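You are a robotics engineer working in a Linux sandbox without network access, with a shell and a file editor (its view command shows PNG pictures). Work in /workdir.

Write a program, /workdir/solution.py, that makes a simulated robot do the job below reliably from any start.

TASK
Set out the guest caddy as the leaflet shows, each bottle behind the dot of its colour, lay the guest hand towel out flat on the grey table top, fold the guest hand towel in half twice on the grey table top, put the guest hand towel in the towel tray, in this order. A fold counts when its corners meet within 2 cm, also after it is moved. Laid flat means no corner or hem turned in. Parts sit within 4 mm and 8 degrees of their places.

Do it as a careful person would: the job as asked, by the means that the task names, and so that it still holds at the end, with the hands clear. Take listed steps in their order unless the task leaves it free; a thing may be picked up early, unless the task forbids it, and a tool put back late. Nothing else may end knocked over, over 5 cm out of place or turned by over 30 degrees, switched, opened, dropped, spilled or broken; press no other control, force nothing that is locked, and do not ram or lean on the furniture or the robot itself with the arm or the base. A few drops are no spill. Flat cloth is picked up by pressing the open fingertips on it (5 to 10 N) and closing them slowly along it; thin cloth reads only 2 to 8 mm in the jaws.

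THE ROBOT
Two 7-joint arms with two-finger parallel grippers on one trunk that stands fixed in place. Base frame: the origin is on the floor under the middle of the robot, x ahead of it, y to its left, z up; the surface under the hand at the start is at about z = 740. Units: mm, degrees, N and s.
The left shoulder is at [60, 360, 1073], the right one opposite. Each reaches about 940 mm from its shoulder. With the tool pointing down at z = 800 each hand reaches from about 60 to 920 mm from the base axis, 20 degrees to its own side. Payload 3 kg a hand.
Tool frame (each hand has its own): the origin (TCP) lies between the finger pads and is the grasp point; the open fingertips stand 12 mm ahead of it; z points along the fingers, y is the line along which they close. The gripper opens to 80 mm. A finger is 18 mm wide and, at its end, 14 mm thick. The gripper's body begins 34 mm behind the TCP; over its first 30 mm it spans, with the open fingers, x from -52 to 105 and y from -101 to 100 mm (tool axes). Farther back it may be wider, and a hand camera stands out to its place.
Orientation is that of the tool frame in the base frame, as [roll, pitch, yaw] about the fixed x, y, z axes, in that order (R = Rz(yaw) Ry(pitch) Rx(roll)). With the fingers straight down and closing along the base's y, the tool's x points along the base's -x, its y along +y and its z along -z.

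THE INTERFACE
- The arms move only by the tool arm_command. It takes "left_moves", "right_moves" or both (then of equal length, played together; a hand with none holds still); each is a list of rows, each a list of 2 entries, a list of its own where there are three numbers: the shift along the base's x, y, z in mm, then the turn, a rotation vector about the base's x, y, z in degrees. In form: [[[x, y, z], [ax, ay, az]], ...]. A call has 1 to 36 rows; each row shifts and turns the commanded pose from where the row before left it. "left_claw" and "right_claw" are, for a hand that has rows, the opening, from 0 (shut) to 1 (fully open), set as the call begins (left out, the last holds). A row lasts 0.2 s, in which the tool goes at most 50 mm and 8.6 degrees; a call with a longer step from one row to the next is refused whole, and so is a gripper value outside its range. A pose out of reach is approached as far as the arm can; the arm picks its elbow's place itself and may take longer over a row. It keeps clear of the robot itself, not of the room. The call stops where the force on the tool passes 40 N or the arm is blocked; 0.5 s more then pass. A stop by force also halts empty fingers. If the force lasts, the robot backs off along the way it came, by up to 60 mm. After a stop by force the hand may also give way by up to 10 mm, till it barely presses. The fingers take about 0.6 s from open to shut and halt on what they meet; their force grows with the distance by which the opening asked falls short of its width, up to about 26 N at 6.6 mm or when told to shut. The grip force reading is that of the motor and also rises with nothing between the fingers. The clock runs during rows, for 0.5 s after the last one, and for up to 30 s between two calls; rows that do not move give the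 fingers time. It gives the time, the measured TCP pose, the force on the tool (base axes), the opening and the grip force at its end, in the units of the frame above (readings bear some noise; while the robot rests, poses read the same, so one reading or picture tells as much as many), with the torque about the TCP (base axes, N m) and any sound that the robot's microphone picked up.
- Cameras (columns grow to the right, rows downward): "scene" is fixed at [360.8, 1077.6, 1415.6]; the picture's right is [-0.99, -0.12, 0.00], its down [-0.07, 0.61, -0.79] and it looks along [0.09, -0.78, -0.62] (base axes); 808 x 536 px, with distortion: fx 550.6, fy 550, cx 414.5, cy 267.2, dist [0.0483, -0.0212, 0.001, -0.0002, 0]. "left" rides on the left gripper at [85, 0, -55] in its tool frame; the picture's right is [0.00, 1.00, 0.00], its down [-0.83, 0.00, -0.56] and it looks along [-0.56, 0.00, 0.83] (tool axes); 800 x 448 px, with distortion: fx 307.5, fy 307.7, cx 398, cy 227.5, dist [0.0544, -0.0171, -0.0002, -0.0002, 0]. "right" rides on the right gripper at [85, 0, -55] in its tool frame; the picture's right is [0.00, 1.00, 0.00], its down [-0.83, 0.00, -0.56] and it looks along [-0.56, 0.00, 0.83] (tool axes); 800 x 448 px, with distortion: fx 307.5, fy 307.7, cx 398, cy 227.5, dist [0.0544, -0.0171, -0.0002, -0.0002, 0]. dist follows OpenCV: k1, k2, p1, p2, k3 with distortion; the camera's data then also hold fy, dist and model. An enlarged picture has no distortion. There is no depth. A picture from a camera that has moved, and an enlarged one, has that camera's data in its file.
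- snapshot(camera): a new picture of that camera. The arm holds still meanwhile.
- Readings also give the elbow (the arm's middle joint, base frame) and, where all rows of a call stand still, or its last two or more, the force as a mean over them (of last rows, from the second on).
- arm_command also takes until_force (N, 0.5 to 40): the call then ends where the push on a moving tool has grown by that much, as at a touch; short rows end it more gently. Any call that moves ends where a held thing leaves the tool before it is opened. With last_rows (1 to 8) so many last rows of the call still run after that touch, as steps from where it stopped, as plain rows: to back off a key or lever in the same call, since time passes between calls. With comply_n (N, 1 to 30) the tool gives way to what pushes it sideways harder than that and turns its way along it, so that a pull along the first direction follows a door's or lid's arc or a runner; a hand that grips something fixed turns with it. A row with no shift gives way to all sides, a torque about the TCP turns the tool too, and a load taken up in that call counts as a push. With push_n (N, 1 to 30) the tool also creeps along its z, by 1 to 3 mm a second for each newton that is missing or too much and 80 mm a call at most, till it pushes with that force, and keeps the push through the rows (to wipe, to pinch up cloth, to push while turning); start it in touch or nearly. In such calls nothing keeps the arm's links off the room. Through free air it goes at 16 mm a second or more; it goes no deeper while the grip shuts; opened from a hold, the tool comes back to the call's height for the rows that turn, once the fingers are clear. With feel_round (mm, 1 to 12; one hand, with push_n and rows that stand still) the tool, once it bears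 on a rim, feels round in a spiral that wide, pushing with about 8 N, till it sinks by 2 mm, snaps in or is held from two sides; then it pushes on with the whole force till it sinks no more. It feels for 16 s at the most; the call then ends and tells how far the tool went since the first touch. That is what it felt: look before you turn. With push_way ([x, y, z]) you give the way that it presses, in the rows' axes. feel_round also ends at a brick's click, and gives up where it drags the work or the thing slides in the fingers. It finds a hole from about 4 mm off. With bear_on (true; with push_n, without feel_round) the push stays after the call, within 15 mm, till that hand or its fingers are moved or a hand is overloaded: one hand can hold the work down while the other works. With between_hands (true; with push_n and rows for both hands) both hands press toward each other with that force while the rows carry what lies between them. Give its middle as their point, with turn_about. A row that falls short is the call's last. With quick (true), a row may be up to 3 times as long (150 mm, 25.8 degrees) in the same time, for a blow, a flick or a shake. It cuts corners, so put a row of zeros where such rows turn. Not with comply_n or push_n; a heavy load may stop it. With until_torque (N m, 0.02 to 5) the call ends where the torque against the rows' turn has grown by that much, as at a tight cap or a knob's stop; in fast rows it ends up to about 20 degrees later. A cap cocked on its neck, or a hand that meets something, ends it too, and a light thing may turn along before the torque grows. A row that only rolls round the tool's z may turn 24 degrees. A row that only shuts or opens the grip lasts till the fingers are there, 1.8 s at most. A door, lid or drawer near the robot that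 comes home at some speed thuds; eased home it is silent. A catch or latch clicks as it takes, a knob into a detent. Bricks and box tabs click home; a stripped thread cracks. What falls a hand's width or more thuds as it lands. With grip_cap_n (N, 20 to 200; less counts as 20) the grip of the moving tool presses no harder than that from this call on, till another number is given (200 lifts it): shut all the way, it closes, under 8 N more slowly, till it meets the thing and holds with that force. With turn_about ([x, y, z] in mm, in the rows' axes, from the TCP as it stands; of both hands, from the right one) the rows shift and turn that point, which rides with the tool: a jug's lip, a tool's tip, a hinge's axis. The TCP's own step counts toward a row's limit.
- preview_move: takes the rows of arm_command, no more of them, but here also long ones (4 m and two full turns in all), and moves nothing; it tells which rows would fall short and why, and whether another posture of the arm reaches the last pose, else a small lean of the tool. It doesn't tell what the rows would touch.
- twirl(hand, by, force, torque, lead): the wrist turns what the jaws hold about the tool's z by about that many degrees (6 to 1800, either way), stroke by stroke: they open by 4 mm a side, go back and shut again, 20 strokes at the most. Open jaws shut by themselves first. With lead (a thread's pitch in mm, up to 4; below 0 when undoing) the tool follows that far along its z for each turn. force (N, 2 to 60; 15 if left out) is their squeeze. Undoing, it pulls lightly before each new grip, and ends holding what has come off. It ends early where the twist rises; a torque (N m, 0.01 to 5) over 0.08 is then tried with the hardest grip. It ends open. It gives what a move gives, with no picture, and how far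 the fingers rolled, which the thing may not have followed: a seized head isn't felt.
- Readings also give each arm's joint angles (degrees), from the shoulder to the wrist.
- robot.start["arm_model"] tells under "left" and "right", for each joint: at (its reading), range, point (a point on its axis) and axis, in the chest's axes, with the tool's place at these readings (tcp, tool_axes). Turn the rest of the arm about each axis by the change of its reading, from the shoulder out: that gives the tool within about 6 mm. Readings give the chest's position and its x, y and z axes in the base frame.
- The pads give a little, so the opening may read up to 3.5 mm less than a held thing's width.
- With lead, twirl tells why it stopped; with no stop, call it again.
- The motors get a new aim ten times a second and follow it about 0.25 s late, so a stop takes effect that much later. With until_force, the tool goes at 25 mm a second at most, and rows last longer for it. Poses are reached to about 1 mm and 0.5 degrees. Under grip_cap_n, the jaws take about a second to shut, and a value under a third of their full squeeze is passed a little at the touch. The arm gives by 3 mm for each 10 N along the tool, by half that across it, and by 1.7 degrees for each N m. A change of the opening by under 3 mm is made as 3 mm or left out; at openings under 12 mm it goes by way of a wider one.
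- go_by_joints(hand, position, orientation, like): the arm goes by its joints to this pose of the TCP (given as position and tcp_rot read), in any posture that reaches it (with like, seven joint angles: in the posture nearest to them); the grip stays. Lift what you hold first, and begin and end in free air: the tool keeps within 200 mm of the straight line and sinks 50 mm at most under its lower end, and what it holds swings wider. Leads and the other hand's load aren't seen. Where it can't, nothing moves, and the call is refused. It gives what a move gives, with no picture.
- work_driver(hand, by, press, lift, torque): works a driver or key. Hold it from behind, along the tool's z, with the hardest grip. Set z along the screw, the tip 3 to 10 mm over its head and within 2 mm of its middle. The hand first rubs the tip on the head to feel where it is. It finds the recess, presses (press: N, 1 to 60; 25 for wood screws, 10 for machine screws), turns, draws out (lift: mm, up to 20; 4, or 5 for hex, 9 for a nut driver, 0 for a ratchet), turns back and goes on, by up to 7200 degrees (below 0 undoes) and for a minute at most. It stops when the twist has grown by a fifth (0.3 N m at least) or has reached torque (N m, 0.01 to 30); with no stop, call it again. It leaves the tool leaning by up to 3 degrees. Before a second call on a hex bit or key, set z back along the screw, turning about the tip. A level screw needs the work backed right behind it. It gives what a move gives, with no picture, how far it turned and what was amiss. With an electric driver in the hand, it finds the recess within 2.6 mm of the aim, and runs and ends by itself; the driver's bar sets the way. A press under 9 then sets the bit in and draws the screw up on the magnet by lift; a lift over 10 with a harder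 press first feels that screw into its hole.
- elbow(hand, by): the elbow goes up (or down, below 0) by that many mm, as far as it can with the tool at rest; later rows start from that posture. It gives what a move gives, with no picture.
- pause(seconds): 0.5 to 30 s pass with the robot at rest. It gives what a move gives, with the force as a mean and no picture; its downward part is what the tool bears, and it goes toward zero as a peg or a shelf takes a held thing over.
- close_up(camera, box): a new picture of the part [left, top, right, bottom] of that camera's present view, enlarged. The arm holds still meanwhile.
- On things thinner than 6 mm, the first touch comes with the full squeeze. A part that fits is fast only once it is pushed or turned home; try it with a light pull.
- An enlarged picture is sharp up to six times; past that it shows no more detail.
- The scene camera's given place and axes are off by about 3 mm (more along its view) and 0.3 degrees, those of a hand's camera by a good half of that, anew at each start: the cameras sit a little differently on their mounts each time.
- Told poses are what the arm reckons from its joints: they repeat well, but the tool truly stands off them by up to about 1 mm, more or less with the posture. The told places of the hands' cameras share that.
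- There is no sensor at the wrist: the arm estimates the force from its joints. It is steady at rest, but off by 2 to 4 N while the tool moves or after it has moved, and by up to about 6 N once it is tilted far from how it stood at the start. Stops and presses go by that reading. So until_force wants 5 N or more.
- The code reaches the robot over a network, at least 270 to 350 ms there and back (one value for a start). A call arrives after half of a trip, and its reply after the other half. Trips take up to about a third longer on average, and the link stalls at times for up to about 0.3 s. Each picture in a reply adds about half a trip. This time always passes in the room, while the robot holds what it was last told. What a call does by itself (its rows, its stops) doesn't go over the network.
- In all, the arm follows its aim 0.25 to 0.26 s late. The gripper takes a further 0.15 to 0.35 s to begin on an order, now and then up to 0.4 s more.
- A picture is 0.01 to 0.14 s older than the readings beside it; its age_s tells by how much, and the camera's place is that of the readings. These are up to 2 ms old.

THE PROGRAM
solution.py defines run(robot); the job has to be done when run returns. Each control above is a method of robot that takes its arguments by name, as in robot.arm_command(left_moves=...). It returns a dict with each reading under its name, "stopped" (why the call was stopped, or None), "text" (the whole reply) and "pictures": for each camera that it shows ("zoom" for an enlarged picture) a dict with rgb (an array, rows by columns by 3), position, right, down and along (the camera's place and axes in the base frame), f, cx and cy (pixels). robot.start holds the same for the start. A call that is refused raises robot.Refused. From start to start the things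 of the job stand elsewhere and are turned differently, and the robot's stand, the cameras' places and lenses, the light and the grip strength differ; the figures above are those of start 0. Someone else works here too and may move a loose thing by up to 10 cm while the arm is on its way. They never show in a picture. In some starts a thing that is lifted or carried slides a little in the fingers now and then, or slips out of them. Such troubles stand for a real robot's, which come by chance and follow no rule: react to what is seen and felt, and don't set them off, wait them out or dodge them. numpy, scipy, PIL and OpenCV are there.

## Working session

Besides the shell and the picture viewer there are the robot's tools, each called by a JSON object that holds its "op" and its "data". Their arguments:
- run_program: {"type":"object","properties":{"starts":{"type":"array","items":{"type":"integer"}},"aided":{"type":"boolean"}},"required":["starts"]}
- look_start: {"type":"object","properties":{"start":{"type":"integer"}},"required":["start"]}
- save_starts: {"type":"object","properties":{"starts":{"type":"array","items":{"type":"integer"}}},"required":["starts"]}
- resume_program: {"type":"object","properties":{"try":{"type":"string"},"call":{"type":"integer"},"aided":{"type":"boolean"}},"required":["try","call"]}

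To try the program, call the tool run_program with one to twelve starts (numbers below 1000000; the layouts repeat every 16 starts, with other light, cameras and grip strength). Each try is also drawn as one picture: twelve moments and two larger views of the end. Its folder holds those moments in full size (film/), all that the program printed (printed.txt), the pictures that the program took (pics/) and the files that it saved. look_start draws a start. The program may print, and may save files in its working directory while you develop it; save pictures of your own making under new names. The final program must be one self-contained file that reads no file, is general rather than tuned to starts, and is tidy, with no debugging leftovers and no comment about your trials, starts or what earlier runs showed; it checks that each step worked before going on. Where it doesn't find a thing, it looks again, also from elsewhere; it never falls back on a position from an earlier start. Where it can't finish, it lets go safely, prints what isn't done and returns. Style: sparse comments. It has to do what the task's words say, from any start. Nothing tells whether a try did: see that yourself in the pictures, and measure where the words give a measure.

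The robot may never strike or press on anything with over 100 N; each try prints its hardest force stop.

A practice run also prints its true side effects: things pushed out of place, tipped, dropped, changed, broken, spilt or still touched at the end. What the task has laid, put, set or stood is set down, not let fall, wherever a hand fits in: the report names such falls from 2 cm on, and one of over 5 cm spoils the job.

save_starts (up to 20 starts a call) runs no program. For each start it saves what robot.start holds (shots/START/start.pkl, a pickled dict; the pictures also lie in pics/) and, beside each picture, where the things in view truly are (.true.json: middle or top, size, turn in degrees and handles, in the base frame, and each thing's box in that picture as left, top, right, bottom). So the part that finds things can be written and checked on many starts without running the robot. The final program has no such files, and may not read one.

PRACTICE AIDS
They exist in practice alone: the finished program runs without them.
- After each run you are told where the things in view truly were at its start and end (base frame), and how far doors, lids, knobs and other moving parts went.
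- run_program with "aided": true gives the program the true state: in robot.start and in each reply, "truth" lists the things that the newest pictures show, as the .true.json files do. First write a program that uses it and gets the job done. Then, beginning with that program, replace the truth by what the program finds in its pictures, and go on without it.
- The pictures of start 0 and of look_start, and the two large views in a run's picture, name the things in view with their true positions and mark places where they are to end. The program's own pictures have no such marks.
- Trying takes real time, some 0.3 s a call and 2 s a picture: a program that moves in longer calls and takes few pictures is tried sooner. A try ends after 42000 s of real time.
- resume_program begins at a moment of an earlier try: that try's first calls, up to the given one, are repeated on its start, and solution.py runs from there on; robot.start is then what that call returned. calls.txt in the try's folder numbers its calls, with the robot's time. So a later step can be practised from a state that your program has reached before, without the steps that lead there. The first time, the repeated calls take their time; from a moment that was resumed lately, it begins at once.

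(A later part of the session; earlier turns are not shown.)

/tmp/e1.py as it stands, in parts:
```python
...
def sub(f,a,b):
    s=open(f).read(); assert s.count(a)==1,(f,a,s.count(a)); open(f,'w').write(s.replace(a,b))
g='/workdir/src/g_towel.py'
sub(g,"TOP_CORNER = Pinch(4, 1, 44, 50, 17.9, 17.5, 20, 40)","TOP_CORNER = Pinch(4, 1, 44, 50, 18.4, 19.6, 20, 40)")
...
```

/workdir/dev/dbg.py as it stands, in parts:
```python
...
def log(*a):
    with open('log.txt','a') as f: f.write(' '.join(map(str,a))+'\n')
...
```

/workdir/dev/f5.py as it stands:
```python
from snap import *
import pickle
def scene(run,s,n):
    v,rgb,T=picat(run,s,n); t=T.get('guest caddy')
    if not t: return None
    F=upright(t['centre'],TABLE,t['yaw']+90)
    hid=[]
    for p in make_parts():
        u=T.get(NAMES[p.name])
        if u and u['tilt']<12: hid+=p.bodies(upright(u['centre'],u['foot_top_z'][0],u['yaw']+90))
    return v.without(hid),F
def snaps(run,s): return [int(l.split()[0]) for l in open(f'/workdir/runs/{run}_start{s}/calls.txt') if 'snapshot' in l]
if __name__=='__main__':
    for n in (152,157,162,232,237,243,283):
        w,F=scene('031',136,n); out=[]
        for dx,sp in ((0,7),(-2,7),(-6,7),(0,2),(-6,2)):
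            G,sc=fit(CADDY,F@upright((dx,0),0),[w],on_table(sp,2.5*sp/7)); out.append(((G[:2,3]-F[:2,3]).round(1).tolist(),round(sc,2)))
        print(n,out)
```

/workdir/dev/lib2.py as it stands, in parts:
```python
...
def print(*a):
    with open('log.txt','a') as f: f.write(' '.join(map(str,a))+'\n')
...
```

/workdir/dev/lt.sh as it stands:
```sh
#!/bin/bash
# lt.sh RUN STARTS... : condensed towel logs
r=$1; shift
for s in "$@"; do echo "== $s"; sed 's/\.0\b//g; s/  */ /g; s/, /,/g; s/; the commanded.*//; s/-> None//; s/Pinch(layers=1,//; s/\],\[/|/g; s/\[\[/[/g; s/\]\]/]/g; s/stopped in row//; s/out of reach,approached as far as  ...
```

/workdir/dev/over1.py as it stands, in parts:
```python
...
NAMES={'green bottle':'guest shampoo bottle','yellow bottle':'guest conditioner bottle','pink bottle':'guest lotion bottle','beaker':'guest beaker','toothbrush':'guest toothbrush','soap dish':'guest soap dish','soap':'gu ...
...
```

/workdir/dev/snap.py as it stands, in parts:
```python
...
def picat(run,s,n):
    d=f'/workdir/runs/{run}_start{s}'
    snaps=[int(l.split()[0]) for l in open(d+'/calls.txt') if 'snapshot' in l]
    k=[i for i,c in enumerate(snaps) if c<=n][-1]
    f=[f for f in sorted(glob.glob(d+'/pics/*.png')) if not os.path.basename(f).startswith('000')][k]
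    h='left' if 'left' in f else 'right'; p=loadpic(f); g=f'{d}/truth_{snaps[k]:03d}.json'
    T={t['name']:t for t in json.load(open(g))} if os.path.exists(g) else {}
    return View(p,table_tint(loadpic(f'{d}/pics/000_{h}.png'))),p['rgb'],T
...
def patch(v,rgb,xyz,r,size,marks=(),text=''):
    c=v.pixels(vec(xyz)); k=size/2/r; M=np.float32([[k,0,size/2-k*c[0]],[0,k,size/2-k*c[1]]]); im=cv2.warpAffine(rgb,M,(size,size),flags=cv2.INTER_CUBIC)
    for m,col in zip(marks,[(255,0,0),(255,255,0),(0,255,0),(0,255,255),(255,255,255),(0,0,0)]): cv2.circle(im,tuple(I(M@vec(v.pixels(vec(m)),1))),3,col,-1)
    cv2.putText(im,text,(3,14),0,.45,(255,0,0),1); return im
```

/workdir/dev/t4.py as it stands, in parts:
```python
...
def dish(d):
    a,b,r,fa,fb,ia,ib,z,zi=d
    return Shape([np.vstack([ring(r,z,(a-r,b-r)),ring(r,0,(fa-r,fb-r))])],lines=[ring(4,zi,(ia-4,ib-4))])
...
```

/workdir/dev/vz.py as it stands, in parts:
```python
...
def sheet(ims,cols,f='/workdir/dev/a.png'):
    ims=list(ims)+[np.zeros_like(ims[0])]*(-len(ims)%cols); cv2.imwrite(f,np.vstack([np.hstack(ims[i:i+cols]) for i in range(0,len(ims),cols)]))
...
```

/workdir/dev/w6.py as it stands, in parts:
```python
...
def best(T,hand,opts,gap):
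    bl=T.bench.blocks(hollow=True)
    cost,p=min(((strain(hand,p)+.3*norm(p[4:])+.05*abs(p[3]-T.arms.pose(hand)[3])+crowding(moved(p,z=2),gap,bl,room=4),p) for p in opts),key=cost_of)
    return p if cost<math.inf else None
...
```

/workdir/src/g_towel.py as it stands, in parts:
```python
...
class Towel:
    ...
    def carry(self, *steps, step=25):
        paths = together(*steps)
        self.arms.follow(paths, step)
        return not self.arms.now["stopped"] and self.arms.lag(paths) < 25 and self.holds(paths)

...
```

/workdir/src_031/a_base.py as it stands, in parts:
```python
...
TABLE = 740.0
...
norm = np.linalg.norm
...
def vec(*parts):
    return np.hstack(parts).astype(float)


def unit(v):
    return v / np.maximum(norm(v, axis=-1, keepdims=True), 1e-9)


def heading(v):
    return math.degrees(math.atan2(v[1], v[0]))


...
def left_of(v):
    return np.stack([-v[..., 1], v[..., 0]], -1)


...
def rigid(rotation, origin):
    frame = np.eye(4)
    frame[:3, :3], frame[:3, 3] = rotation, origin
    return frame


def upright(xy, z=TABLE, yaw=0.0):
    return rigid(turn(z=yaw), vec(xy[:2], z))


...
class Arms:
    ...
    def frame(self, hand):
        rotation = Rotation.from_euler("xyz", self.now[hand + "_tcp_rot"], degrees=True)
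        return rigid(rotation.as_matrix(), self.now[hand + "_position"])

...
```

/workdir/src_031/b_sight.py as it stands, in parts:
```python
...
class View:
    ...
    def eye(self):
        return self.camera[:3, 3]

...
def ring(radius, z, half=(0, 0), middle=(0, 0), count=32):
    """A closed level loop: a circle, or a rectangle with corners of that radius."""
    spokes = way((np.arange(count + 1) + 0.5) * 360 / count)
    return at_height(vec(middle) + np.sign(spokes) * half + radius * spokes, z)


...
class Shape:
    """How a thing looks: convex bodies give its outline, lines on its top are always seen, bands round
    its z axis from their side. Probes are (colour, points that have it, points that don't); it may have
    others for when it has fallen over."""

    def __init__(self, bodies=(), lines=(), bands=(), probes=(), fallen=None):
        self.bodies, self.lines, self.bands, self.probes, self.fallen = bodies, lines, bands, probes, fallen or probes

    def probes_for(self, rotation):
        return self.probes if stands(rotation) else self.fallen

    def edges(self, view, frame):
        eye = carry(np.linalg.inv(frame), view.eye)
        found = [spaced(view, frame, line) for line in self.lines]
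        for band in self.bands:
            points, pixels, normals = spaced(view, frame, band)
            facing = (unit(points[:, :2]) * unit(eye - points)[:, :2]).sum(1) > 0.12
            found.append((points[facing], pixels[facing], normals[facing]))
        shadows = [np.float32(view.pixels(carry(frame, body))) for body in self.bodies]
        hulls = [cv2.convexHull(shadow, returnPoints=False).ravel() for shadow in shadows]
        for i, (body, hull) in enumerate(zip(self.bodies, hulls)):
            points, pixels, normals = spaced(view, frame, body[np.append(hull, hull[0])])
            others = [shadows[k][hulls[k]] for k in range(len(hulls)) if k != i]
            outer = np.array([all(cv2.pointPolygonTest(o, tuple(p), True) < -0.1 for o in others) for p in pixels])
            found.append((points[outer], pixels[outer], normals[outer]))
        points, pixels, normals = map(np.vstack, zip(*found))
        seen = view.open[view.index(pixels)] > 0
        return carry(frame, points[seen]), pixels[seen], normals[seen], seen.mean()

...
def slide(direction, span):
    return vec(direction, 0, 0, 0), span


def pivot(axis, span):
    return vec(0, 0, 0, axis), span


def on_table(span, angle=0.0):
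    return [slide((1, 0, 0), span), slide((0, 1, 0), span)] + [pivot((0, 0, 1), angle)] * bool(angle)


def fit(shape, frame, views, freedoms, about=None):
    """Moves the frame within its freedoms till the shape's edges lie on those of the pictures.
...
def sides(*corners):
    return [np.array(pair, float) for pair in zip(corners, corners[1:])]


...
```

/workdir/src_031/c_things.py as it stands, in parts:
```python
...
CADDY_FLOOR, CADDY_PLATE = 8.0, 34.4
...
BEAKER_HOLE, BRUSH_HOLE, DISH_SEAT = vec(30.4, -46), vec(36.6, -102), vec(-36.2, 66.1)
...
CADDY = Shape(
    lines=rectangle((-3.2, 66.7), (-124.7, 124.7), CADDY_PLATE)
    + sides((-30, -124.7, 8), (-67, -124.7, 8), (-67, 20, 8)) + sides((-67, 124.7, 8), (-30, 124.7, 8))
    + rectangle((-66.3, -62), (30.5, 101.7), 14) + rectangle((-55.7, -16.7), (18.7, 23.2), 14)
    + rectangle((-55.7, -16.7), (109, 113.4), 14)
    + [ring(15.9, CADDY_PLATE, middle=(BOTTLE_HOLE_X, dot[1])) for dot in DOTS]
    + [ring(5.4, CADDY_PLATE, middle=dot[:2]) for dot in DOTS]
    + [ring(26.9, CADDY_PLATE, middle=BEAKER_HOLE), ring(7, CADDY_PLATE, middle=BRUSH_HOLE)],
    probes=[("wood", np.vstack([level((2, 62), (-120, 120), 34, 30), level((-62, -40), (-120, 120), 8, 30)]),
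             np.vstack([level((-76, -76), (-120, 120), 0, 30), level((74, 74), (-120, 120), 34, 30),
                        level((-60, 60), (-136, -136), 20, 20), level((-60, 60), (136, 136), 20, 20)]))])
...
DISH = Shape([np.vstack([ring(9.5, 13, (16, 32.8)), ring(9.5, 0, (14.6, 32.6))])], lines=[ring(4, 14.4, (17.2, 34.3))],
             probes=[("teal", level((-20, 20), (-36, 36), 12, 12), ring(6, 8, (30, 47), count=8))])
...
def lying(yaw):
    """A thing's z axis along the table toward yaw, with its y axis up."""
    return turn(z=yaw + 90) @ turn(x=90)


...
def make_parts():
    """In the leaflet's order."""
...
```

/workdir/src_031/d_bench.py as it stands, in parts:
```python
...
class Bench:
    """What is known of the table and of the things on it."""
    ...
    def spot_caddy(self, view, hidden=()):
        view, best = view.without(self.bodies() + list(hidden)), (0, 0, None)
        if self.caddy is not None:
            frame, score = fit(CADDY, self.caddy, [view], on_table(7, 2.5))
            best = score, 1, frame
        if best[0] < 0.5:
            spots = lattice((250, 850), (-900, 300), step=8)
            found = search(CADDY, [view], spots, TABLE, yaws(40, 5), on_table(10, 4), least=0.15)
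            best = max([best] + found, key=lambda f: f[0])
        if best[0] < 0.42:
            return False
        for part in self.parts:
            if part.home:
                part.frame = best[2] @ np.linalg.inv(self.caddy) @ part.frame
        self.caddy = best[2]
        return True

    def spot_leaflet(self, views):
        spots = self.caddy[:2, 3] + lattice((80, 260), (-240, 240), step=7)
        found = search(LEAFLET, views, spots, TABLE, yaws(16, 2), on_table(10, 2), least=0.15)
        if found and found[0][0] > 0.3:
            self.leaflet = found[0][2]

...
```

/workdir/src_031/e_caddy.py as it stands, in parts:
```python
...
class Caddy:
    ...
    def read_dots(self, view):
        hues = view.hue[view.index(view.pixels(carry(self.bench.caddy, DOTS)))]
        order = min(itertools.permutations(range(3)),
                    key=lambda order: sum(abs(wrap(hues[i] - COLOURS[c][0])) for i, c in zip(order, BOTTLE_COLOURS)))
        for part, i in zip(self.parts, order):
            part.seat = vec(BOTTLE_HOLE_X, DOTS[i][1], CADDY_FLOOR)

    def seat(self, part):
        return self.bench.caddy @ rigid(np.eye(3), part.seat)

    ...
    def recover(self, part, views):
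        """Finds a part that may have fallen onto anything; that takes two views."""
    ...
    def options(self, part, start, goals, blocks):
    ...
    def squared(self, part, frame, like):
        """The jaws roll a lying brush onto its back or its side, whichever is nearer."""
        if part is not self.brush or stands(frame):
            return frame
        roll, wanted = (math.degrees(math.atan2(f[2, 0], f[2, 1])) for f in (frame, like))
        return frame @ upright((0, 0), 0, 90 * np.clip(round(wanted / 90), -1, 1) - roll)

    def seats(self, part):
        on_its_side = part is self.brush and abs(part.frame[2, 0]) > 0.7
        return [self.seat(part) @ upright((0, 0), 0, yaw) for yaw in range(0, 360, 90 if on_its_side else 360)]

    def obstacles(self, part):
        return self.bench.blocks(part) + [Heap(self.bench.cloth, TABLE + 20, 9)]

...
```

```bash
cd /workdir; python - <<'E'
exec(open('/tmp/e1.py').read().split("g='/workdir")[0])
b='/workdir/src/b_sight.py'
sub(b,'''    """How a thing looks: convex bodies give its outline, lines on its top are always seen, bands round
    its z axis from their side. Probes''','''    """How a thing looks: convex bodies give its outline, lines on its top are always seen, bands on its
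    walls from their right. Probes''')
sub(b,"facing = (unit(points[:, :2]) * unit(eye - points)[:, :2]).sum(1) > 0.12","facing = (left_of(unit(np.gradient(points, axis=0))) * unit(eye - points)[:, :2]).sum(1) < -0.12")
E
cd dev; cat > f7.py <<'E'
from f5 import *
S=[]
for s,ns in ((128,(229,258,273)),(130,(240,254)),(131,(229,238,278)),(135,(182,196,208)),(136,(237,283)),(139,(233,242)),(142,(297,306)),(138,(152,183))):
    S+=[scene('031',s,n) for n in ns]
def test(sh,name):
    o=[]
    for w,F in S:
        r=[]
        for dx in (-2,-5):
            G,sc=fit(sh,F@upright((dx,0),0),[w],on_table(7,2.5)); r+=[(np.linalg.inv(F)@G)[0,3],sc]
        o.append(r)
    o=np.array(o); print(name,o[:,0].round(1).tolist(),o[:,2].round(1).tolist(),o[:,1].round(2).tolist(),'mean',o[:,1].mean().round(3),flush=True)
test(CADDY,'old')
for zb,zp in ((0,28.4),(0.7,28.4),(0.7,27.4),(0.7,29.4)):
    test(Shape(lines=CADDY.lines,bands=sides((-67,124.7,zb),(-67,-124.7,zb))+sides((-3.2,120,zp),(-3.2,-120,zp)),probes=CADDY.probes),(zb,zp))
E
timeout 550 python f7.py
```

```text
old [2.0, 1.5, 1.6, -1.5, -2.0, -8.1, -1.2, 0.1, -2.0, -5.3, -6.0, -0.5, -1.0, -2.7, 1.5, -4.0, -1.9, -1.0, -0.4] [2.0, 1.5, 1.6, -2.4, -1.9, -10.0, -0.7, 0.1, -3.3, -5.3, -6.0, -0.5, -1.0, -4.5, 1.5, -3.9, -1.3, -1.0, -4.5] [0.47, 0.39, 0.56, 0.51, 0.42, 0.67, 0.41, 0.42, 0.4, 0.38, 0.38, 0.58, 0.58, 0.4, 0.66, 0.35, 0.35, 0.64, 0.42] mean 0.472
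(0, 28.4) [2.0, 2.0, 1.5, -2.7, -3.1, -4.1, -0.9, -1.6, -2.1, -5.3, -1.2, -0.5, -1.4, 2.3, 1.4, -1.6, -1.2, -1.0, 0.0] [2.0, 1.9, 1.5, -2.7, -3.6, -4.2, -1.5, -1.6, -2.9, -4.6, -1.2, -0.5, -0.9, 2.2, 1.4, -4.0, -1.2, -1.0, -0.1] [0.41, 0.33, 0.34, 0.52, 0.29, 0.66, 0.44, 0.45, 0.34, 0.27, 0.33, 0.54, 0.44, 0.32, 0.45, 0.29, 0.5, 0.49, 0.34] mean 0.409
(0.7, 28.4) [2.0, 1.8, 1.8, -2.8, -3.2, -4.0, -0.6, -1.9, -2.2, -5.3, -1.3, -0.6, -1.0, 2.0, 1.5, 0.4, -1.3, -1.0, -0.3] [2.0, 1.8, 1.7, -2.8, -3.4, -4.0, -0.7, -1.9, -2.9, -4.6, -1.3, -0.6, -0.2, 2.0, 1.5, -4.0, -1.3, -1.0, -0.3] [0.35, 0.38, 0.39, 0.52, 0.29, 0.51, 0.36, 0.46, 0.34, 0.28, 0.35, 0.49, 0.37, 0.35, 0.44, 0.39, 0.51, 0.48, 0.33] mean 0.399
(0.7, 27.4) [2.0, 2.0, 1.7, -2.7, -3.0, -4.0, -1.5, -1.5, -2.8, -5.3, -3.2, -0.7, -0.6, 2.1, 1.5, 0.4, -1.1, -1.1, -0.5] [2.0, 2.1, 1.6, -2.7, -3.0, -4.0, -1.7, -1.5, -2.8, -5.2, -3.3, -0.6, -0.7, 2.0, 1.5, 0.4, -0.7, -1.1, -0.4] [0.35, 0.4, 0.48, 0.53, 0.33, 0.51, 0.36, 0.46, 0.53, 0.36, 0.25, 0.5, 0.47, 0.42, 0.54, 0.37, 0.53, 0.48, 0.31] mean 0.431
(0.7, 29.4) [2.0, 1.9, 1.7, -2.6, -3.2, -4.0, -0.7, -1.8, -3.4, -1.7, -1.3, -0.6, -0.9, 2.1, 1.5, 0.4, -1.9, -1.0, -0.5] [2.0, 1.9, 0.1, -2.7, -3.2, -4.0, -0.7, -1.8, -3.3, -3.3, -1.3, -0.6, -2.0, 2.0, 1.5, 0.4, -1.9, -1.0, -0.5] [0.35, 0.37, 0.38, 0.4, 0.25, 0.51, 0.37, 0.39, 0.34, 0.24, 0.34, 0.49, 0.37, 0.36, 0.42, 0.37, 0.37, 0.49, 0.33] mean 0.375
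```

```bash
cd /workdir/dev; sed -i "s/^test(CADDY,'old')//; s/for zb,zp in .*/for zb,zp in ((0.4,26.8),(0.4,26.2),(0.4,25.4),(0,26.4)):/" f7.py; timeout 550 python f7.py
```

```text
(0.4, 26.8) [2.0, 2.8, 1.9, -2.4, -2.5, -4.1, -0.9, -1.1, -2.4, -1.2, -1.3, -0.6, -0.2, 2.2, 1.7, 0.4, 0.6, -1.0, -0.5] [2.0, 2.8, 1.9, -2.4, -2.7, -4.1, -1.0, -0.5, -2.0, -5.2, -1.3, -0.6, -0.2, 2.3, 1.8, 0.4, -0.5, -1.0, -0.2] [0.38, 0.42, 0.48, 0.56, 0.29, 0.63, 0.38, 0.39, 0.47, 0.33, 0.33, 0.52, 0.55, 0.35, 0.55, 0.36, 0.36, 0.53, 0.35] mean 0.434
(0.4, 26.2) [2.0, 2.8, 2.4, -2.2, -1.6, -4.1, -1.1, 0.1, -2.0, -1.2, -1.3, -0.6, 0.1, 2.2, 2.4, 0.4, 0.7, -1.0, -0.4] [2.0, 2.8, 2.2, -2.3, -2.4, -4.1, -1.1, 0.1, -1.9, -4.6, -1.3, -0.6, 0.1, 2.2, 2.4, 0.4, -0.3, -1.0, 0.0] [0.38, 0.36, 0.48, 0.47, 0.38, 0.63, 0.38, 0.39, 0.44, 0.33, 0.33, 0.52, 0.56, 0.34, 0.54, 0.42, 0.38, 0.53, 0.38] mean 0.435
(0.4, 25.4) [2.0, 2.8, 2.2, -2.4, -2.0, -4.1, -0.7, 0.6, -0.9, -1.4, -1.3, -0.6, 0.1, 3.2, 2.2, 0.5, 1.3, -1.0, -0.4] [2.0, 2.3, 2.2, -2.4, -2.0, -4.1, -0.7, 0.4, -0.9, -1.5, -1.3, -0.6, 0.1, 3.2, 2.2, 0.5, 1.3, -1.0, -0.4] [0.38, 0.36, 0.43, 0.44, 0.41, 0.63, 0.39, 0.41, 0.48, 0.43, 0.39, 0.52, 0.43, 0.33, 0.47, 0.42, 0.45, 0.49, 0.32] mean 0.43
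(0, 26.4) [2.0, 3.1, 2.2, -2.3, -2.3, -4.1, -1.0, -0.9, -1.9, -1.2, -1.2, -0.5, 0.1, 2.4, 1.6, 0.4, 0.6, -1.0, -0.5] [2.0, 3.1, 2.2, -2.3, -2.3, -4.2, -1.0, 0.0, -1.8, -4.6, -1.2, -0.5, 0.1, 2.4, 2.3, 0.5, -0.3, -1.0, 0.0] [0.41, 0.42, 0.5, 0.53, 0.37, 0.66, 0.4, 0.38, 0.48, 0.36, 0.31, 0.54, 0.55, 0.32, 0.49, 0.38, 0.38, 0.54, 0.37] mean 0.443
```

```bash
cd /workdir; python - <<'E'
exec(open('/tmp/e1.py').read().split("g='/workdir")[0])
c='/workdir/src/c_things.py'
sub(c,'''ring(7, CADDY_PLATE, middle=BRUSH_HOLE)],
''','''ring(7, CADDY_PLATE, middle=BRUSH_HOLE)],
    bands=sides((-67, 124.7, 0), (-67, -124.7, 0)) + sides((-3.2, 120, CADDY_PLATE - 8), (-3.2, -120, CADDY_PLATE - 8)),
''')
d='/workdir/src/d_bench.py'
sub(d,'''            best = max([best] + found, key=lambda f: f[0])
        if best[0] < 0.42:
''','''            best = max([best] + [f for f in found if f[0] > 0.42], key=lambda f: f[0])
        if best[0] < 0.33:
''')
E
cd dev; cat > f8.py <<'E'
from f5 import *
parts=make_parts(); dish=parts[5]
for s in (128,130,131,132,133,135,136,138,139,141,142,143):
    for l in open(f'/workdir/runs/031_start{s}/log.txt'):
        if 'is_home soap dish' in l:
            n=int(l.split()[0]); v,rgb,T=picat('031',s,n); w,F=scene('031',s,n)
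            G,sc=fit(CADDY,F@upright((-2,0),0),[w],on_table(7,2.5)); seat=G@rigid(np.eye(3),dish.seat)
            f,q=fit(DISH,seat,[v],on_table(4,3)+[slide((0,0,1),2)])
            g,q2=fit(DISH,seat,[v],on_table(3)+[slide((0,0,1),3),pivot(seat[:3,0],5),pivot(seat[:3,1],8)],carry(seat,(0,0,8)))
            e=np.linalg.inv(seat)@g
            print(s,n,T['guest soap dish']['tilt'],round(sc,2),round(q,2),(f-seat)[:3,3].round(1).tolist(),'|',round(q2,2),e[:3,3].round(1).tolist(),np.degrees(e[:2,2]).round(1).tolist(),flush=True)
E
timeout 500 python f8.py
```

```text
128 239 0 0.55 0.74 [-1.1, -1.3, 2.9] | 0.62 [-1.5, -1.3, 3.0] [0.9, -0.1]
130 240 0 0.53 0.81 [2.0, -1.4, -0.4] | 0.81 [2.4, -1.6, -0.9] [-0.3, 0.8]
131 252 0 0.56 0.78 [2.1, -1.4, -0.3] | 0.79 [2.3, -1.5, -0.8] [-0.2, 0.9]
132 189 0 0.62 0.75 [-1.5, -1.4, 3.5] | 0.72 [-1.5, -1.4, 3.5] [0.0, -0.1]
133 199 0 0.37 0.64 [4.2, -1.2, -1.3] | 0.6 [3.6, -1.0, -0.5] [-0.1, -1.2]
135 182 0 0.48 0.66 [2.5, -1.1, -0.8] | 0.64 [2.0, -1.1, -0.5] [0.4, -0.4]
136 243 0 0.55 0.75 [-0.8, -0.3, 1.8] | 0.73 [-0.6, -0.3, 1.5] [-0.6, 0.3]
136 283 7 0.55 0.44 [1.2, -0.9, 1.2] | 0.65 [-3.7, -1.2, 4.7] [6.1, 0.4]
138 164 0 0.55 0.78 [0.5, -1.0, 1.6] | 0.78 [0.3, -0.9, 1.9] [-0.2, -0.6]
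139 217 0 0.59 0.77 [-0.8, -1.2, 2.3] | 0.75 [-1.1, -1.1, 2.5] [0.5, -0.2]
141 207 0 0.54 0.79 [1.2, -1.5, 1.5] | 0.79 [0.9, -1.4, 1.8] [0.4, -0.3]
142 278 0 0.45 0.79 [2.1, -4.1, -0.2] | 0.78 [1.5, -4.0, 0.4] [0.4, -0.7]
143 265 0 0.48 0.76 [-1.4, -1.5, 4.4] | 0.78 [-1.2, -1.5, 4.3] [-0.7, -0.2]
```

```bash
cd /workdir/dev; sed -n 140,305p ../src/a_base.py; sed -n '112,132p' ../runs/031_start143/calls.txt | tr '\n' ';'
```

```text
    """An upright prism on the table: a rectangle, grown by a radius."""

    def __init__(self, middle, top, half=(0, 0), yaw=0.0, radius=0.0):
        self.middle, self.top, self.half, self.radius = vec(middle[:2]), top, vec(half), radius
        self.axes = turn(z=yaw)[:2, :2]

    def beside(self, xy):
        q = np.abs((xy - self.middle) @ self.axes) - self.half
        return norm(np.maximum(q, 0), axis=-1) + np.minimum(q.max(-1), 0) - self.radius

    def distance(self, points, far=40.0):
        points = points[points[:, 2] < self.top + far]
        if not len(points):
            return far
        side, above = self.beside(points[:, :2]), points[:, 2] - self.top
        outside = np.hypot(np.maximum(side, 0), np.maximum(above, 0))
        return (outside + np.minimum(np.maximum(side, above), 0)).min()


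class Heap(Block):
    """Discs round these spots."""

    def __init__(self, spots, top, radius):
        super().__init__((0, 0), top, radius=radius)
        self.spots = cKDTree(spots)

    def beside(self, xy):
        return self.spots.query(xy)[0] - self.radius


def lattice(*spans, step=14.0):
    lines = [np.linspace(a, b, math.ceil(abs(b - a) / step) + 1) for a, b in spans]
    return np.stack(np.meshgrid(*lines, indexing="ij"), -1).reshape(-1, len(spans))


PALM = np.vstack([
    lattice((-20, 20), (-101, 101), (-34, -34)),
    lattice((-24, 24), (-101, 101), (-60, -60), step=24),
    lattice((-32, 32), (-101, 101), (-95, -95), step=32),
    lattice((-52, -28), (-35, 35), (-85, -45), step=24),
    lattice((45, 106), (-21, 21), (-80, -40), step=21),
    *[at_height(r * way(np.arange(0, 360, 30)), z) for r, z in ((50, -105), (55, -150), (62, -200), (62, -250))],
])


def fingers(gap):
    one = np.vstack([lattice((-9, 9), (gap / 2, gap / 2 + thick), (z, z), step=9)
                     for z, thick in ((12, 14), (-5, 15), (-18, 21), (-30, 26))])
    return np.vstack([one, one * (1, -1, 1)])


def crowding(pose, gap, blocks, gripped=(), room=12.0):
    """0 where the hand has room, more as it nears things, infinite where it would touch."""
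    frame = frame_of(pose)
    palm, tips = carry(frame, PALM), carry(frame, fingers(gap))
    if palm[:, 2].min() < TABLE + 4 or tips[:, 2].min() < TABLE + 0.5:
        return math.inf
    whole = np.vstack([palm, tips])
    gaps = np.array([b.distance(whole) for b in blocks] + [b.distance(palm) + 6 for b in gripped] + [room])
    return math.inf if gaps.min() < 0.5 else float(np.sum(np.maximum(room - gaps, 0) ** 2) * 40 / room ** 2)


# ---------------------------------------------------------------- arms

class Arms:
    def __init__(self, robot):
        self.robot, self.now = robot, robot.start

    def frame(self, hand):
        rotation = Rotation.from_euler("xyz", self.now[hand + "_tcp_rot"], degrees=True)
        return rigid(rotation.as_matrix(), self.now[hand + "_position"])

    def pose(self, hand):
        return pose_of(hand, self.frame(hand))

    def gap(self, hand):
        return self.now[hand + "_finger_gap"]

    def rows(self, paths, step, swing):
        """Rows that take each hand through its list of poses, all hands in time."""
        paths = {hand: [self.pose(hand), *path] for hand, path in paths.items()}
        rows = {hand: [] for hand in paths}
        for legs in zip(*[zip(path, path[1:]) for path in paths.values()]):
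            count = max(math.ceil(max(norm((b - a)[:3]) / step, (abs(b[3] - a[3]) + norm((b - a)[4:])) / swing, 1))
                        for a, b in legs)
            for hand, (a, b) in zip(paths, legs):
                poses = np.linspace(a, b, count + 1)
                for p, q in zip(poses, poses[1:]):
                    spin = Rotation.from_matrix(axes(q) @ axes(p).T).as_rotvec(degrees=True)
                    rows[hand].append([(q - p)[:3].tolist(), spin.tolist()])
        return rows

    def command(self, rows, gap=None, **options):
        for hand, moves in rows.items():
            options[hand + "_moves"] = moves
            if gap is not None:
                options[hand + "_claw"] = min(gap, 80) / 80
        self.now = self.robot.arm_command(**options)
        return not self.now["stopped"]

    def hold(self, hands, rows=1, gap=None, **options):
        return self.command({hand: [STILL] * rows for hand in hands}, gap, **options)

    def follow(self, paths, step=48.0, gap=None, **options):
        """True if the hands went all the way."""
        rows = self.rows(paths, step, 8.4)
        for i in range(0, max(map(len, rows.values())), 36):
            if not self.command({hand: moves[i:i + 36] for hand, moves in rows.items()}, gap, **options):
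                return False
        if self.lag(paths) > 2.5 and not options:
            self.hold(paths)
        return self.lag(paths) < 8

    def lag(self, paths):
        return max(norm((self.pose(hand) - path[-1])[:3]) for hand, path in paths.items())

    def move(self, hand, *poses, **options):
        return self.follow({hand: poses}, **options)

    def settle(self, hand, pose):
        for _ in range(3):
            error = self.pose(hand) - pose
            if norm(error[:3]) < 0.4 and norm(error[3:]) < 0.4:
                break
            self.move(hand, pose, pose)

    def route(self, hand, start, goal, height):
        """Up, round the shoulder at no less than that height, and down."""
        first, last = start.copy(), goal.copy()
        first[2], last[2] = max(start[2], height), max(goal[2], height)
        shoulder = SHOULDER[hand][:2]
        path = []
        for share in np.linspace(0, 1, math.ceil(norm((last - first)[:2]) / 140) + 1)[1:]:
            pose = first + share * (last - first)
            radius = np.interp(share, (0, 1), [norm(p[:2] - shoulder) for p in (first, last)])
            angle = np.interp(share, (0, 1), [azimuth(hand, p) for p in (first, last)])
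            pose[:2] = shoulder + radius * way(angle)
            path.append(pose)
        return [first] * bool(first[2] > start[2] + 1) + path + [goal] * bool(last[2] > goal[2] or not path)

    def travel(self, hand, goal, height=890.0, **options):
        if self.move(hand, *self.route(hand, self.pose(hand), goal, height), **options):
            return True
        return not self.now["stopped"] and min(self.pose(hand)[2], goal[2]) >= height and self.by_joints(hand, goal)

    def by_joints(self, hand, goal, **options):
        turns = Rotation.from_matrix(axes(goal)).as_euler("xyz", degrees=True)
        try:
            self.now = self.robot.go_by_joints(hand=hand, position=goal[:3].tolist(), orientation=turns.tolist(), **options)
        except self.robot.Refused:
            return False
        return self.lag({hand: [goal]}) < 8

    def routes(self, goals, height):
        paths = {hand: self.route(hand, self.pose(hand), goal, height) for hand, goal in goals.items()}
        return {hand: path + path[-1:] * (max(map(len, paths.values())) - len(path)) for hand, path in paths.items()}

    def can_follow(self, paths):
        rows = self.rows(paths, 400, 60)
        try:
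            reply = self.robot.preview_move(**{hand + "_moves": moves for hand, moves in rows.items()})
        except self.robot.Refused:
            return False
        return "every row is in reach" in reply["text"]


112 211.4 s arm_command;113 213.1 s arm_command;114 217.0 s arm_command;115 217.3 s snapshot;116 219.7 s arm_command;117 220.0 s snapshot;118 250.6 s preview_move;119 253.9 s arm_command;120 254.3 s snapshot;121 256.1 s arm_command;122 258.7 s arm_command;123 260.7 s arm_command;124 262.7 s arm_command;125 264.6 s arm_command;126 267.5 s arm_command;127 269.3 s arm_command;128 271.2 s arm_command;129 272.2 s arm_command;130 274.0 s arm_command;131 278.4 s arm_command;132 278.8 s snapshot;
```

```bash
cd /workdir/dev; cat > f9.py <<'E'
from f5 import *
for s in (128,130,131,132,133,135,136,138,139,141,142,143):
    L=[l for l in open(f'/workdir/runs/031_start{s}/log.txt') if 'is_home soap .' in l]
    n=int(L[-1].split()[0]); v,rgb,T=picat('031',s,n); t=T['guest caddy']; F=np.linalg.inv(upright(t['centre'],TABLE,t['yaw']+90))
    print(s,[(k.split()[-1][:5],carry(F,T[NAMES[k]]['centre']).round(0)[:2].tolist(),T[NAMES[k]]['tilt']) for k in ('soap dish','soap','toothbrush','beaker') if NAMES[k] in T],T.get('guest toothbrush',{}).get('yaw'),t['yaw'])
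E
python f9.py; grep -h "toothbrush" ../runs/031_start13[139]/log.txt ../runs/031_start142/log.txt | cut -c1-150
cat > g1.py <<'E'
from f5 import *
import types
v,rgb,T=picat('031',143,120); t=T['guest caddy']
b=Bench.__new__(Bench); b.parts=make_parts(); b.rest=[]; b.cloth=np.zeros((0,2)); b.tray=None; b.edge=338; b.caddy=upright(t['centre'],TABLE,t['yaw']+90)
b.arms=types.SimpleNamespace(pose=lambda h:vec(500,-300,900,0,0,0)); b.eyes=None
l=T['leaflet'] if 'leaflet' in T else [x for k,x in T.items() if 'leaflet' in k][0]; print(l)
b.leaflet=None; b.spot_leaflet([picat('031',143,115)[0]]); print(b.leaflet[:2,3])
C=Caddy(b); C.read_dots(picat('031',143,6)[0])
for p in b.parts[1:4]: p.frame=C.seat(p)
p=C.brush; p.strayed=True; C.recover(p,[picat('031',143,115)[0],picat('031',143,117)[0]]); print(p.frame.round(2).tolist())
st=C.squared(p,p.frame,p.frame)
for dz in (0,1,2,-1):
  for f in (st,rigid(lying(heading(st[:,2])),vec(st[:2,3],TABLE+5.7))):
    f=upright((0,0),dz)@f
    print(dz,f[2].round(2).tolist(),[round(o.cost) for o in C.options(p,f,C.seats(p),C.obstacles(p))][:4])
E
python g1.py
```

```text
128 [('dish', [-36.0, 65.0], 0), ('soap', [-37.0, 65.0], 0), ('tooth', [38.0, -99.0], 0), ('beake', [28.0, -47.0], 0)] -90.0 -90.0
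130 [('dish', [-36.0, 65.0], 0), ('soap', [-36.0, 65.0], 0), ('tooth', [38.0, -99.0], 0), ('beake', [31.0, -47.0], 0)] -87.0 -90.0
131 [('dish', [-36.0, 65.0], 0), ('soap', [-36.0, 65.0], 0), ('tooth', [41.0, -100.0], 0), ('beake', [30.0, -47.0], 0)] -136.0 -90.0
132 [('dish', [-35.0, 65.0], 0), ('soap', [-36.0, 66.0], 0), ('tooth', [36.0, -99.0], 0), ('beake', [30.0, -46.0], 0)] -86.0 -90.0
133 [('dish', [-36.0, 66.0], 0), ('soap', [-35.0, 65.0], 0), ('tooth', [37.0, -105.0], 0), ('beake', [30.0, -46.0], 0)] 91.0 -90.0
135 [('dish', [-36.0, 65.0], 0), ('soap', [-39.0, 66.0], 0), ('tooth', [37.0, -98.0], 0), ('beake', [31.0, -47.0], 0)] -85.0 -90.0
136 [('dish', [-42.0, 66.0], 8), ('soap', [-38.0, 64.0], 8), ('tooth', [35.0, -99.0], 0), ('beake', [29.0, -47.0], 0)] -84.0 -89.0
138 [('dish', [-35.0, 65.0], 0), ('soap', [-36.0, 65.0], 0), ('tooth', [37.0, -100.0], 0), ('beake', [30.0, -47.0], 0)] -87.0 -90.0
139 [('dish', [-37.0, 65.0], 0), ('soap', [-38.0, 66.0], 0), ('tooth', [38.0, -91.0], 7), ('beake', [29.0, -47.0], 0)] -77.0 -89.0
141 [('dish', [-35.0, 65.0], 0), ('soap', [-32.0, 65.0], 0), ('tooth', [37.0, -98.0], 0), ('beake', [30.0, -45.0], 0)] -88.0 -90.0
142 [('dish', [-36.0, 65.0], 0), ('soap', [-36.0, 66.0], 0), ('tooth', [32.0, -94.0], 7), ('beake', [31.0, -48.0], 0)] -14.0 -89.0
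143 [('dish', [-36.0, 66.0], 0), ('soap', [-38.0, 63.0], 0), ('tooth', [38.0, -98.0], 0), ('beake', [29.0, -47.0], 0)] -84.0 -90.0
126 219.9 put_in toothbrush -> True [0.76]  cpu4
150 280.2 put_in toothbrush -> True [0.56]  cpu4
224 443.9 put_in toothbrush -> True [0.6, 0.77, 0.44, 0.24, 0.72]  cpu3
450 888.9 still_home toothbrush . -> True [0.54]  
120 222.7 put_in toothbrush -> True [0.64]  
153 317.7 put_in toothbrush -> True [0.54, 0.85, 0.39, 0.39, 0.7]  
190 329.6 put_in toothbrush -> True [0.73, 0.87, 0.0, 0.3, 0.68]  cpu3
130 237.9 put_in toothbrush -> True [0.69]  cpu5
149 302.9 put_in toothbrush -> True [0.59]  cpu4
251 492.8 put_in toothbrush -> True [0.63, 0.81, 0.33, 0.14, 0.15]  cpu3Traceback (most recent call last):
  File "/workdir/dev/g1.py", line 6, in <module>
    l=T['leaflet'] if 'leaflet' in T else [x for k,x in T.items() if 'leaflet' in k][0]; print(l)
                                          ~~~~~~~~~~~~~~~~~~~~~~~~~~~~~~~~~~~~~~~~~~^^^
IndexError: list index out of range
```

```bash
cd /workdir/dev; cat > g2.py <<'E'
from f5 import *
ims=[]
for s,a,b in ((131,110,226),(133,108,156),(142,115,253),(139,160,242)):
    ns=[n for n in snaps('031',s) if a<=n<=b]
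    for n in ns:
        v,rgb,T=picat('031',s,n); t=T.get('guest toothbrush'); print(s,n,t and (t['centre'],t['yaw'],t['tilt'],t['foot_top_z']),T['guest caddy']['centre'] if 'guest caddy' in T else '')
E
python g2.py; X="gauge\|sight\|hems\|look a\|ERR\|pinch\|INSP\|lay s\|taut\|scatter\|is_home" W=130 dev=1 bash -c 'cd ..; dev/lt.sh 031 131 142' | grep -A12 "beaker" | grep -v "soap"
```

```text
131 111 ([330.0, -274.0, 761.0], -35.0, 90, [750.0, 771.0]) [592.0, -260.0, 757.0]
131 114 ([330.0, -274.0, 761.0], -35.0, 90, [750.0, 771.0]) [592.0, -260.0, 757.0]
131 128 ([624.0, -490.0, 749.0], -30.0, 90, [740.0, 758.0]) [592.0, -260.0, 757.0]
131 130 ([624.0, -490.0, 749.0], -30.0, 90, [740.0, 758.0]) [592.0, -260.0, 757.0]
131 143 ([624.0, -490.0, 749.0], -30.0, 90, [740.0, 758.0]) [592.0, -260.0, 757.0]
131 152 ([631.0, -494.0, 748.0], 146.0, 90, [737.0, 759.0]) [592.0, -260.0, 757.0]
131 154 ([631.0, -494.0, 748.0], 146.0, 90, [737.0, 759.0]) [592.0, -260.0, 757.0]
131 157 ([631.0, -494.0, 748.0], 146.0, 90, [737.0, 759.0]) [592.0, -260.0, 757.0]
131 164 ([525.0, -172.0, 975.0], -48.0, 19, [892.0, 1058.0]) [592.0, -260.0, 757.0]
131 168 ([634.0, -360.0, 974.0], -136.0, 1, [890.0, 1058.0]) [592.0, -260.0, 757.0]
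131 173 ([633.0, -361.0, 875.0], -136.0, 0, [791.0, 959.0]) [592.0, -260.0, 757.0]
131 184 ([632.0, -359.0, 832.0], -135.0, 0, [748.0, 916.0]) [592.0, -260.0, 757.0]
131 194 ([632.0, -358.0, 832.0], -136.0, 2, [748.0, 916.0]) [592.0, -260.0, 757.0]
131 204 ([632.0, -360.0, 832.0], -136.0, 0, [748.0, 916.0]) [592.0, -260.0, 757.0]
131 214 ([632.0, -359.0, 832.0], -136.0, 1, [748.0, 916.0]) [592.0, -260.0, 757.0]
131 224 ([632.0, -356.0, 832.0], -136.0, 2, [748.0, 916.0]) [592.0, -260.0, 757.0]
131 226 ([632.0, -356.0, 832.0], -136.0, 2, [748.0, 916.0]) [592.0, -260.0, 757.0]
133 108 ([438.0, -574.0, 761.0], 0.0, 90, [750.0, 771.0]) [692.0, -560.0, 757.0]
133 111 ([438.0, -574.0, 761.0], 0.0, 90, [750.0, 771.0]) [692.0, -560.0, 757.0]
133 122 ([445.0, -612.0, 754.0], -162.0, 93, [740.0, 768.0]) [692.0, -560.0, 757.0]
133 124 ([445.0, -612.0, 754.0], -162.0, 93, [740.0, 768.0]) [692.0, -560.0, 757.0]
133 127 ([445.0, -612.0, 754.0], -162.0, 93, [740.0, 768.0]) [692.0, -560.0, 757.0]
133 137 ([538.0, -171.0, 971.0], -178.0, 10, [887.0, 1056.0]) 
133 141 ([728.0, -665.0, 972.0], 91.0, 0, [888.0, 1056.0]) [692.0, -560.0, 757.0]
133 145 ([729.0, -665.0, 871.0], 91.0, 0, [787.0, 955.0]) [692.0, -560.0, 757.0]
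133 153 ([729.0, -666.0, 832.0], 91.0, 0, [748.0, 916.0]) [692.0, -560.0, 757.0]
133 155 ([729.0, -666.0, 832.0], 91.0, 0, [748.0, 916.0]) [692.0, -560.0, 757.0]
142 116 ([287.0, -214.0, 761.0], 0.0, 90, [750.0, 771.0]) [542.0, -210.0, 757.0]
142 119 ([287.0, -214.0, 761.0], 0.0, 90, [750.0, 771.0]) [542.0, -210.0, 757.0]
142 132 ([461.0, -469.0, 749.0], -1.0, 90, [740.0, 759.0]) [542.0, -210.0, 757.0]
142 134 ([461.0, -469.0, 749.0], -1.0, 90, [740.0, 759.0]) [542.0, -210.0, 757.0]
142 137 ([461.0, -469.0, 749.0], -1.0, 90, [740.0, 759.0]) [542.0, -210.0, 757.0]
142 151 ([455.0, -471.0, 748.0], -1.0, 90, [737.0, 759.0]) [542.0, -210.0, 757.0]
142 153 ([455.0, -471.0, 748.0], -1.0, 90, [737.0, 759.0]) [542.0, -210.0, 757.0]
142 156 ([455.0, -471.0, 748.0], -1.0, 90, [737.0, 759.0]) [542.0, -210.0, 757.0]
142 164 ([528.0, -168.0, 973.0], 44.0, 15, [889.0, 1057.0]) [542.0, -210.0, 757.0]
142 168 ([578.0, -309.0, 972.0], -47.0, 0, [887.0, 1056.0]) [542.0, -210.0, 757.0]
142 173 ([580.0, -308.0, 876.0], -48.0, 0, [792.0, 960.0]) [542.0, -210.0, 757.0]
142 180 ([581.0, -308.0, 869.0], -48.0, 0, [785.0, 953.0]) [542.0, -210.0, 757.0]
142 208 ([577.0, -309.0, 832.0], -49.0, 0, [748.0, 916.0]) [542.0, -210.0, 757.0]
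142 219 ([580.0, -303.0, 832.0], -44.0, 6, [747.0, 916.0]) [542.0, -210.0, 757.0]
142 233 ([582.0, -301.0, 832.0], -45.0, 8, [747.0, 916.0]) [542.0, -210.0, 757.0]
142 251 ([578.0, -302.0, 832.0], -15.0, 7, [747.0, 916.0]) [544.0, -209.0, 757.0]
142 253 ([578.0, -302.0, 832.0], -15.0, 7, [747.0, 916.0]) [544.0, -209.0, 757.0]
139 162 ([686.0, -502.0, 832.0], -75.0, 8, [747.0, 916.0]) [642.0, -410.0, 757.0]
139 176 ([687.0, -500.0, 832.0], -74.0, 8, [747.0, 916.0]) [644.0, -410.0, 757.0]
139 190 ([686.0, -499.0, 832.0], -78.0, 7, [747.0, 916.0]) [646.0, -409.0, 757.0]
139 192 ([686.0, -499.0, 832.0], -78.0, 7, [747.0, 916.0]) [646.0, -409.0, 757.0]
139 195 ([686.0, -499.0, 832.0], -78.0, 7, [747.0, 916.0]) [646.0, -409.0, 757.0]
139 204 ([686.0, -499.0, 832.0], -78.0, 7, [747.0, 916.0]) [646.0, -409.0, 757.0]
139 209 ([686.0, -499.0, 832.0], -78.0, 7, [747.0, 916.0]) [646.0, -409.0, 757.0]
139 217 ([686.0, -499.0, 832.0], -77.0, 7, [747.0, 916.0]) [646.0, -409.0, 757.0]
139 219 ([686.0, -499.0, 832.0], -77.0, 7, [747.0, 916.0]) [646.0, -409.0, 757.0]
139 222 ([686.0, -499.0, 832.0], -77.0, 7, [747.0, 916.0]) [646.0, -409.0, 757.0]
139 231 ([686.0, -499.0, 832.0], -77.0, 7, [747.0, 916.0]) [646.0, -409.0, 757.0]
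139 233 ([686.0, -499.0, 832.0], -77.0, 7, [747.0, 916.0]) [646.0, -409.0, 757.0]
139 242 ([686.0, -499.0, 832.0], -77.0, 7, [747.0, 916.0]) [646.0, -409.0, 757.0]
109 183.7 put_in beaker -> True [0.78,0.63,0.57,0.62,0.59] cpu2
123 214.8 lower -> -0.32 
126 219.9 put_in toothbrush -> True [0.76] cpu4
 PREVIEW 131 right hand would fall short: row 9,10 (row 9: joint 2,5 at its end (1 is at the shoulder); short by 11 mm and 8 degre
 PREVIEW 132 right hand would fall short: row 9,10 (row 9: joint 2,5 at its end (1 is at the shoulder); short by 24 mm and 18 degr
 PREVIEW 133 right hand would fall short: row 10 (row 10: joint 5 at its end (1 is at the shoulder); short by 67 mm and 0 degrees;
 PREVIEW 134 right hand would fall short: row 10 (row 10: joint 5 at its end (1 is at the shoulder); short by 16 mm and 0 degrees;
 PREVIEW 135 right hand would fall short: row 9,10 (row 9: joint 5 at its end (1 is at the shoulder); short by 34 mm and 25 degree
 PREVIEW 136 right hand would fall short: row 9,10 (row 9: joint 5 at its end (1 is at the shoulder); short by 13 mm and 10 degree
 PREVIEW 137 right hand would fall short: row 9,10 (row 9: joint 5 at its end (1 is at the shoulder); short by 24 mm and 19 degree
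 PREVIEW 138 right hand would fall short: row 10 (row 10: joint 5 at its end (1 is at the shoulder); short by 68 mm and 0 degrees;
 PREVIEW 139 right hand would fall short: row 10 (row 10: joint 5 at its end (1 is at the shoulder); short by 19 mm and 0 degrees;
 PREVIEW 140 right hand would fall short: row 9,10 (row 9: joint 2,5 at its end (1 is at the shoulder); short by 33 mm and 25 degr
--
450 888.9 still_home beaker . -> True [0.69] 
450 888.9 still_home toothbrush . -> True [0.54] 
450 888.9 look_over -> [] [0.52,0.61,0.57,0.62,0.69] 
450 888.9 DONE {'caddy': [],'towel': []}
== 142
 STOP 29 53.5  9 (right hand): the force on the tool changed by as much as was asked
29 53.5 lower -> -0.46 
33 58.7 put_in green bottle -> True [0.75,0.75,0.63,0.73,0.67] cpu3
 STOP 55 96.9  9 (right hand): the force on the tool changed by as much as was asked
55 96.9 lower -> -0.59 
59 102.4 put_in yellow bottle -> True [0.74,0.52,0.54,0.4,0.4] cpu3
83 144.7 lower -> -0.04 
--
114 199.3 put_in beaker -> True [0.79,0.41,0.41,0.23,0.2] cpu4
127 232.8 lower -> -0.69 
130 237.9 put_in toothbrush -> True [0.69] cpu5
145 296.1 lower -> 0.80 
149 302.9 put_in toothbrush -> True [0.59] cpu4
 STOP 178 393.8  5 (right hand): the force on the tool changed by as much as was asked
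178 393.8 lower -> 21.80 
 STOP 182 398.7  5 (right hand): the force on the tool changed by as much as was asked
182 398.7 lower -> 22.00 
 STOP 188 406.5  5 (right hand): the force on the tool changed by as much as was asked
188 406.5 lower -> 21.90 
 STOP 191 410.9  5 (right hand): the force on the tool changed by as much as was asked
191 410.9 lower -> 21.80 
```

```bash
cd /workdir/dev; cat > g3.py <<'E'
from f5 import *
ims=[]
for s,ns in ((131,(114,143,157,164,184,194)),(142,(137,156,164,208,219,233)),(133,(127,137,153)),(139,(151,162,176))):
    for n in ns:
        v,rgb,T=picat('031',s,n); t=T.get('guest toothbrush'); c=vec(t['centre'])
        if t['tilt']<9: c[2]+=50
        d=norm(v.eye-c)
        ims.append(patch(v,rgb,c,max(45,min(200,26000/d)) if t['tilt']>9 else 90,300,text=f"{s}:{n} y{t['yaw']} t{t['tilt']}"))
sheet(ims,6)
E
python g3.py; sed -n '140,165p' ../runs/031_start139/calls.txt | tr '\n' ';'; sed -n 1,40p ../runs/031_start139/log.txt | grep -A8 "put_in beaker" | cut -c1-200
```

```text
140 259.9 s arm_command;141 261.2 s arm_command;142 263.3 s arm_command;143 264.8 s arm_command;144 266.8 s arm_command;145 268.6 s arm_command;146 269.1 s preview_move;147 270.4 s arm_command;148 270.8 s snapshot;149 271.6 s preview_move;150 272.7 s arm_command;151 274.2 s arm_command;152 276.9 s arm_command;153 278.2 s arm_command;154 279.4 s arm_command;155 280.7 s arm_command;156 283.0 s arm_command;157 284.5 s arm_command;158 286.3 s arm_command;159 288.4 s arm_command;160 288.9 s preview_move;161 290.2 s arm_command;162 290.6 s snapshot;163 291.5 s preview_move;164 292.5 s arm_command;165 294.0 s arm_command;102 183.8 put_in beaker -> True [0.71, 0.65, 0.37, 0.37, 0.14]  cpu4
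  STOP 128 241.8 stopped in row 9 (right hand): the force on the tool changed by as much as was asked; the commanded pose now lies on the row's line, as far along as the tool go
128 241.8 lower -> 2.40   
190 329.6 put_in toothbrush -> True [0.73, 0.87, 0.0, 0.3, 0.68]  cpu3
  STOP 213 371.7 stopped in row 2 (right hand): the force on the tool changed by as much as was asked; the commanded pose now lies on the row's line, as far along as the tool go
213 371.7 lower -> 1.77   
217 377.2 is_home soap dish . -> True [0.77] T[608.0, -345.0] z748.0 tilt0 yaw-89.0 seat[ 606.2 -344.4] 
217 377.2 put_in soap dish -> True [0.64, 0.7, 0.6, 0.72, 0.55]  
  STOP 238 414.8 stopped in row 5 (right hand): the force on the tool changed by as much as was asked; the commanded pose now lies on the row's line, as far along as the tool go
```

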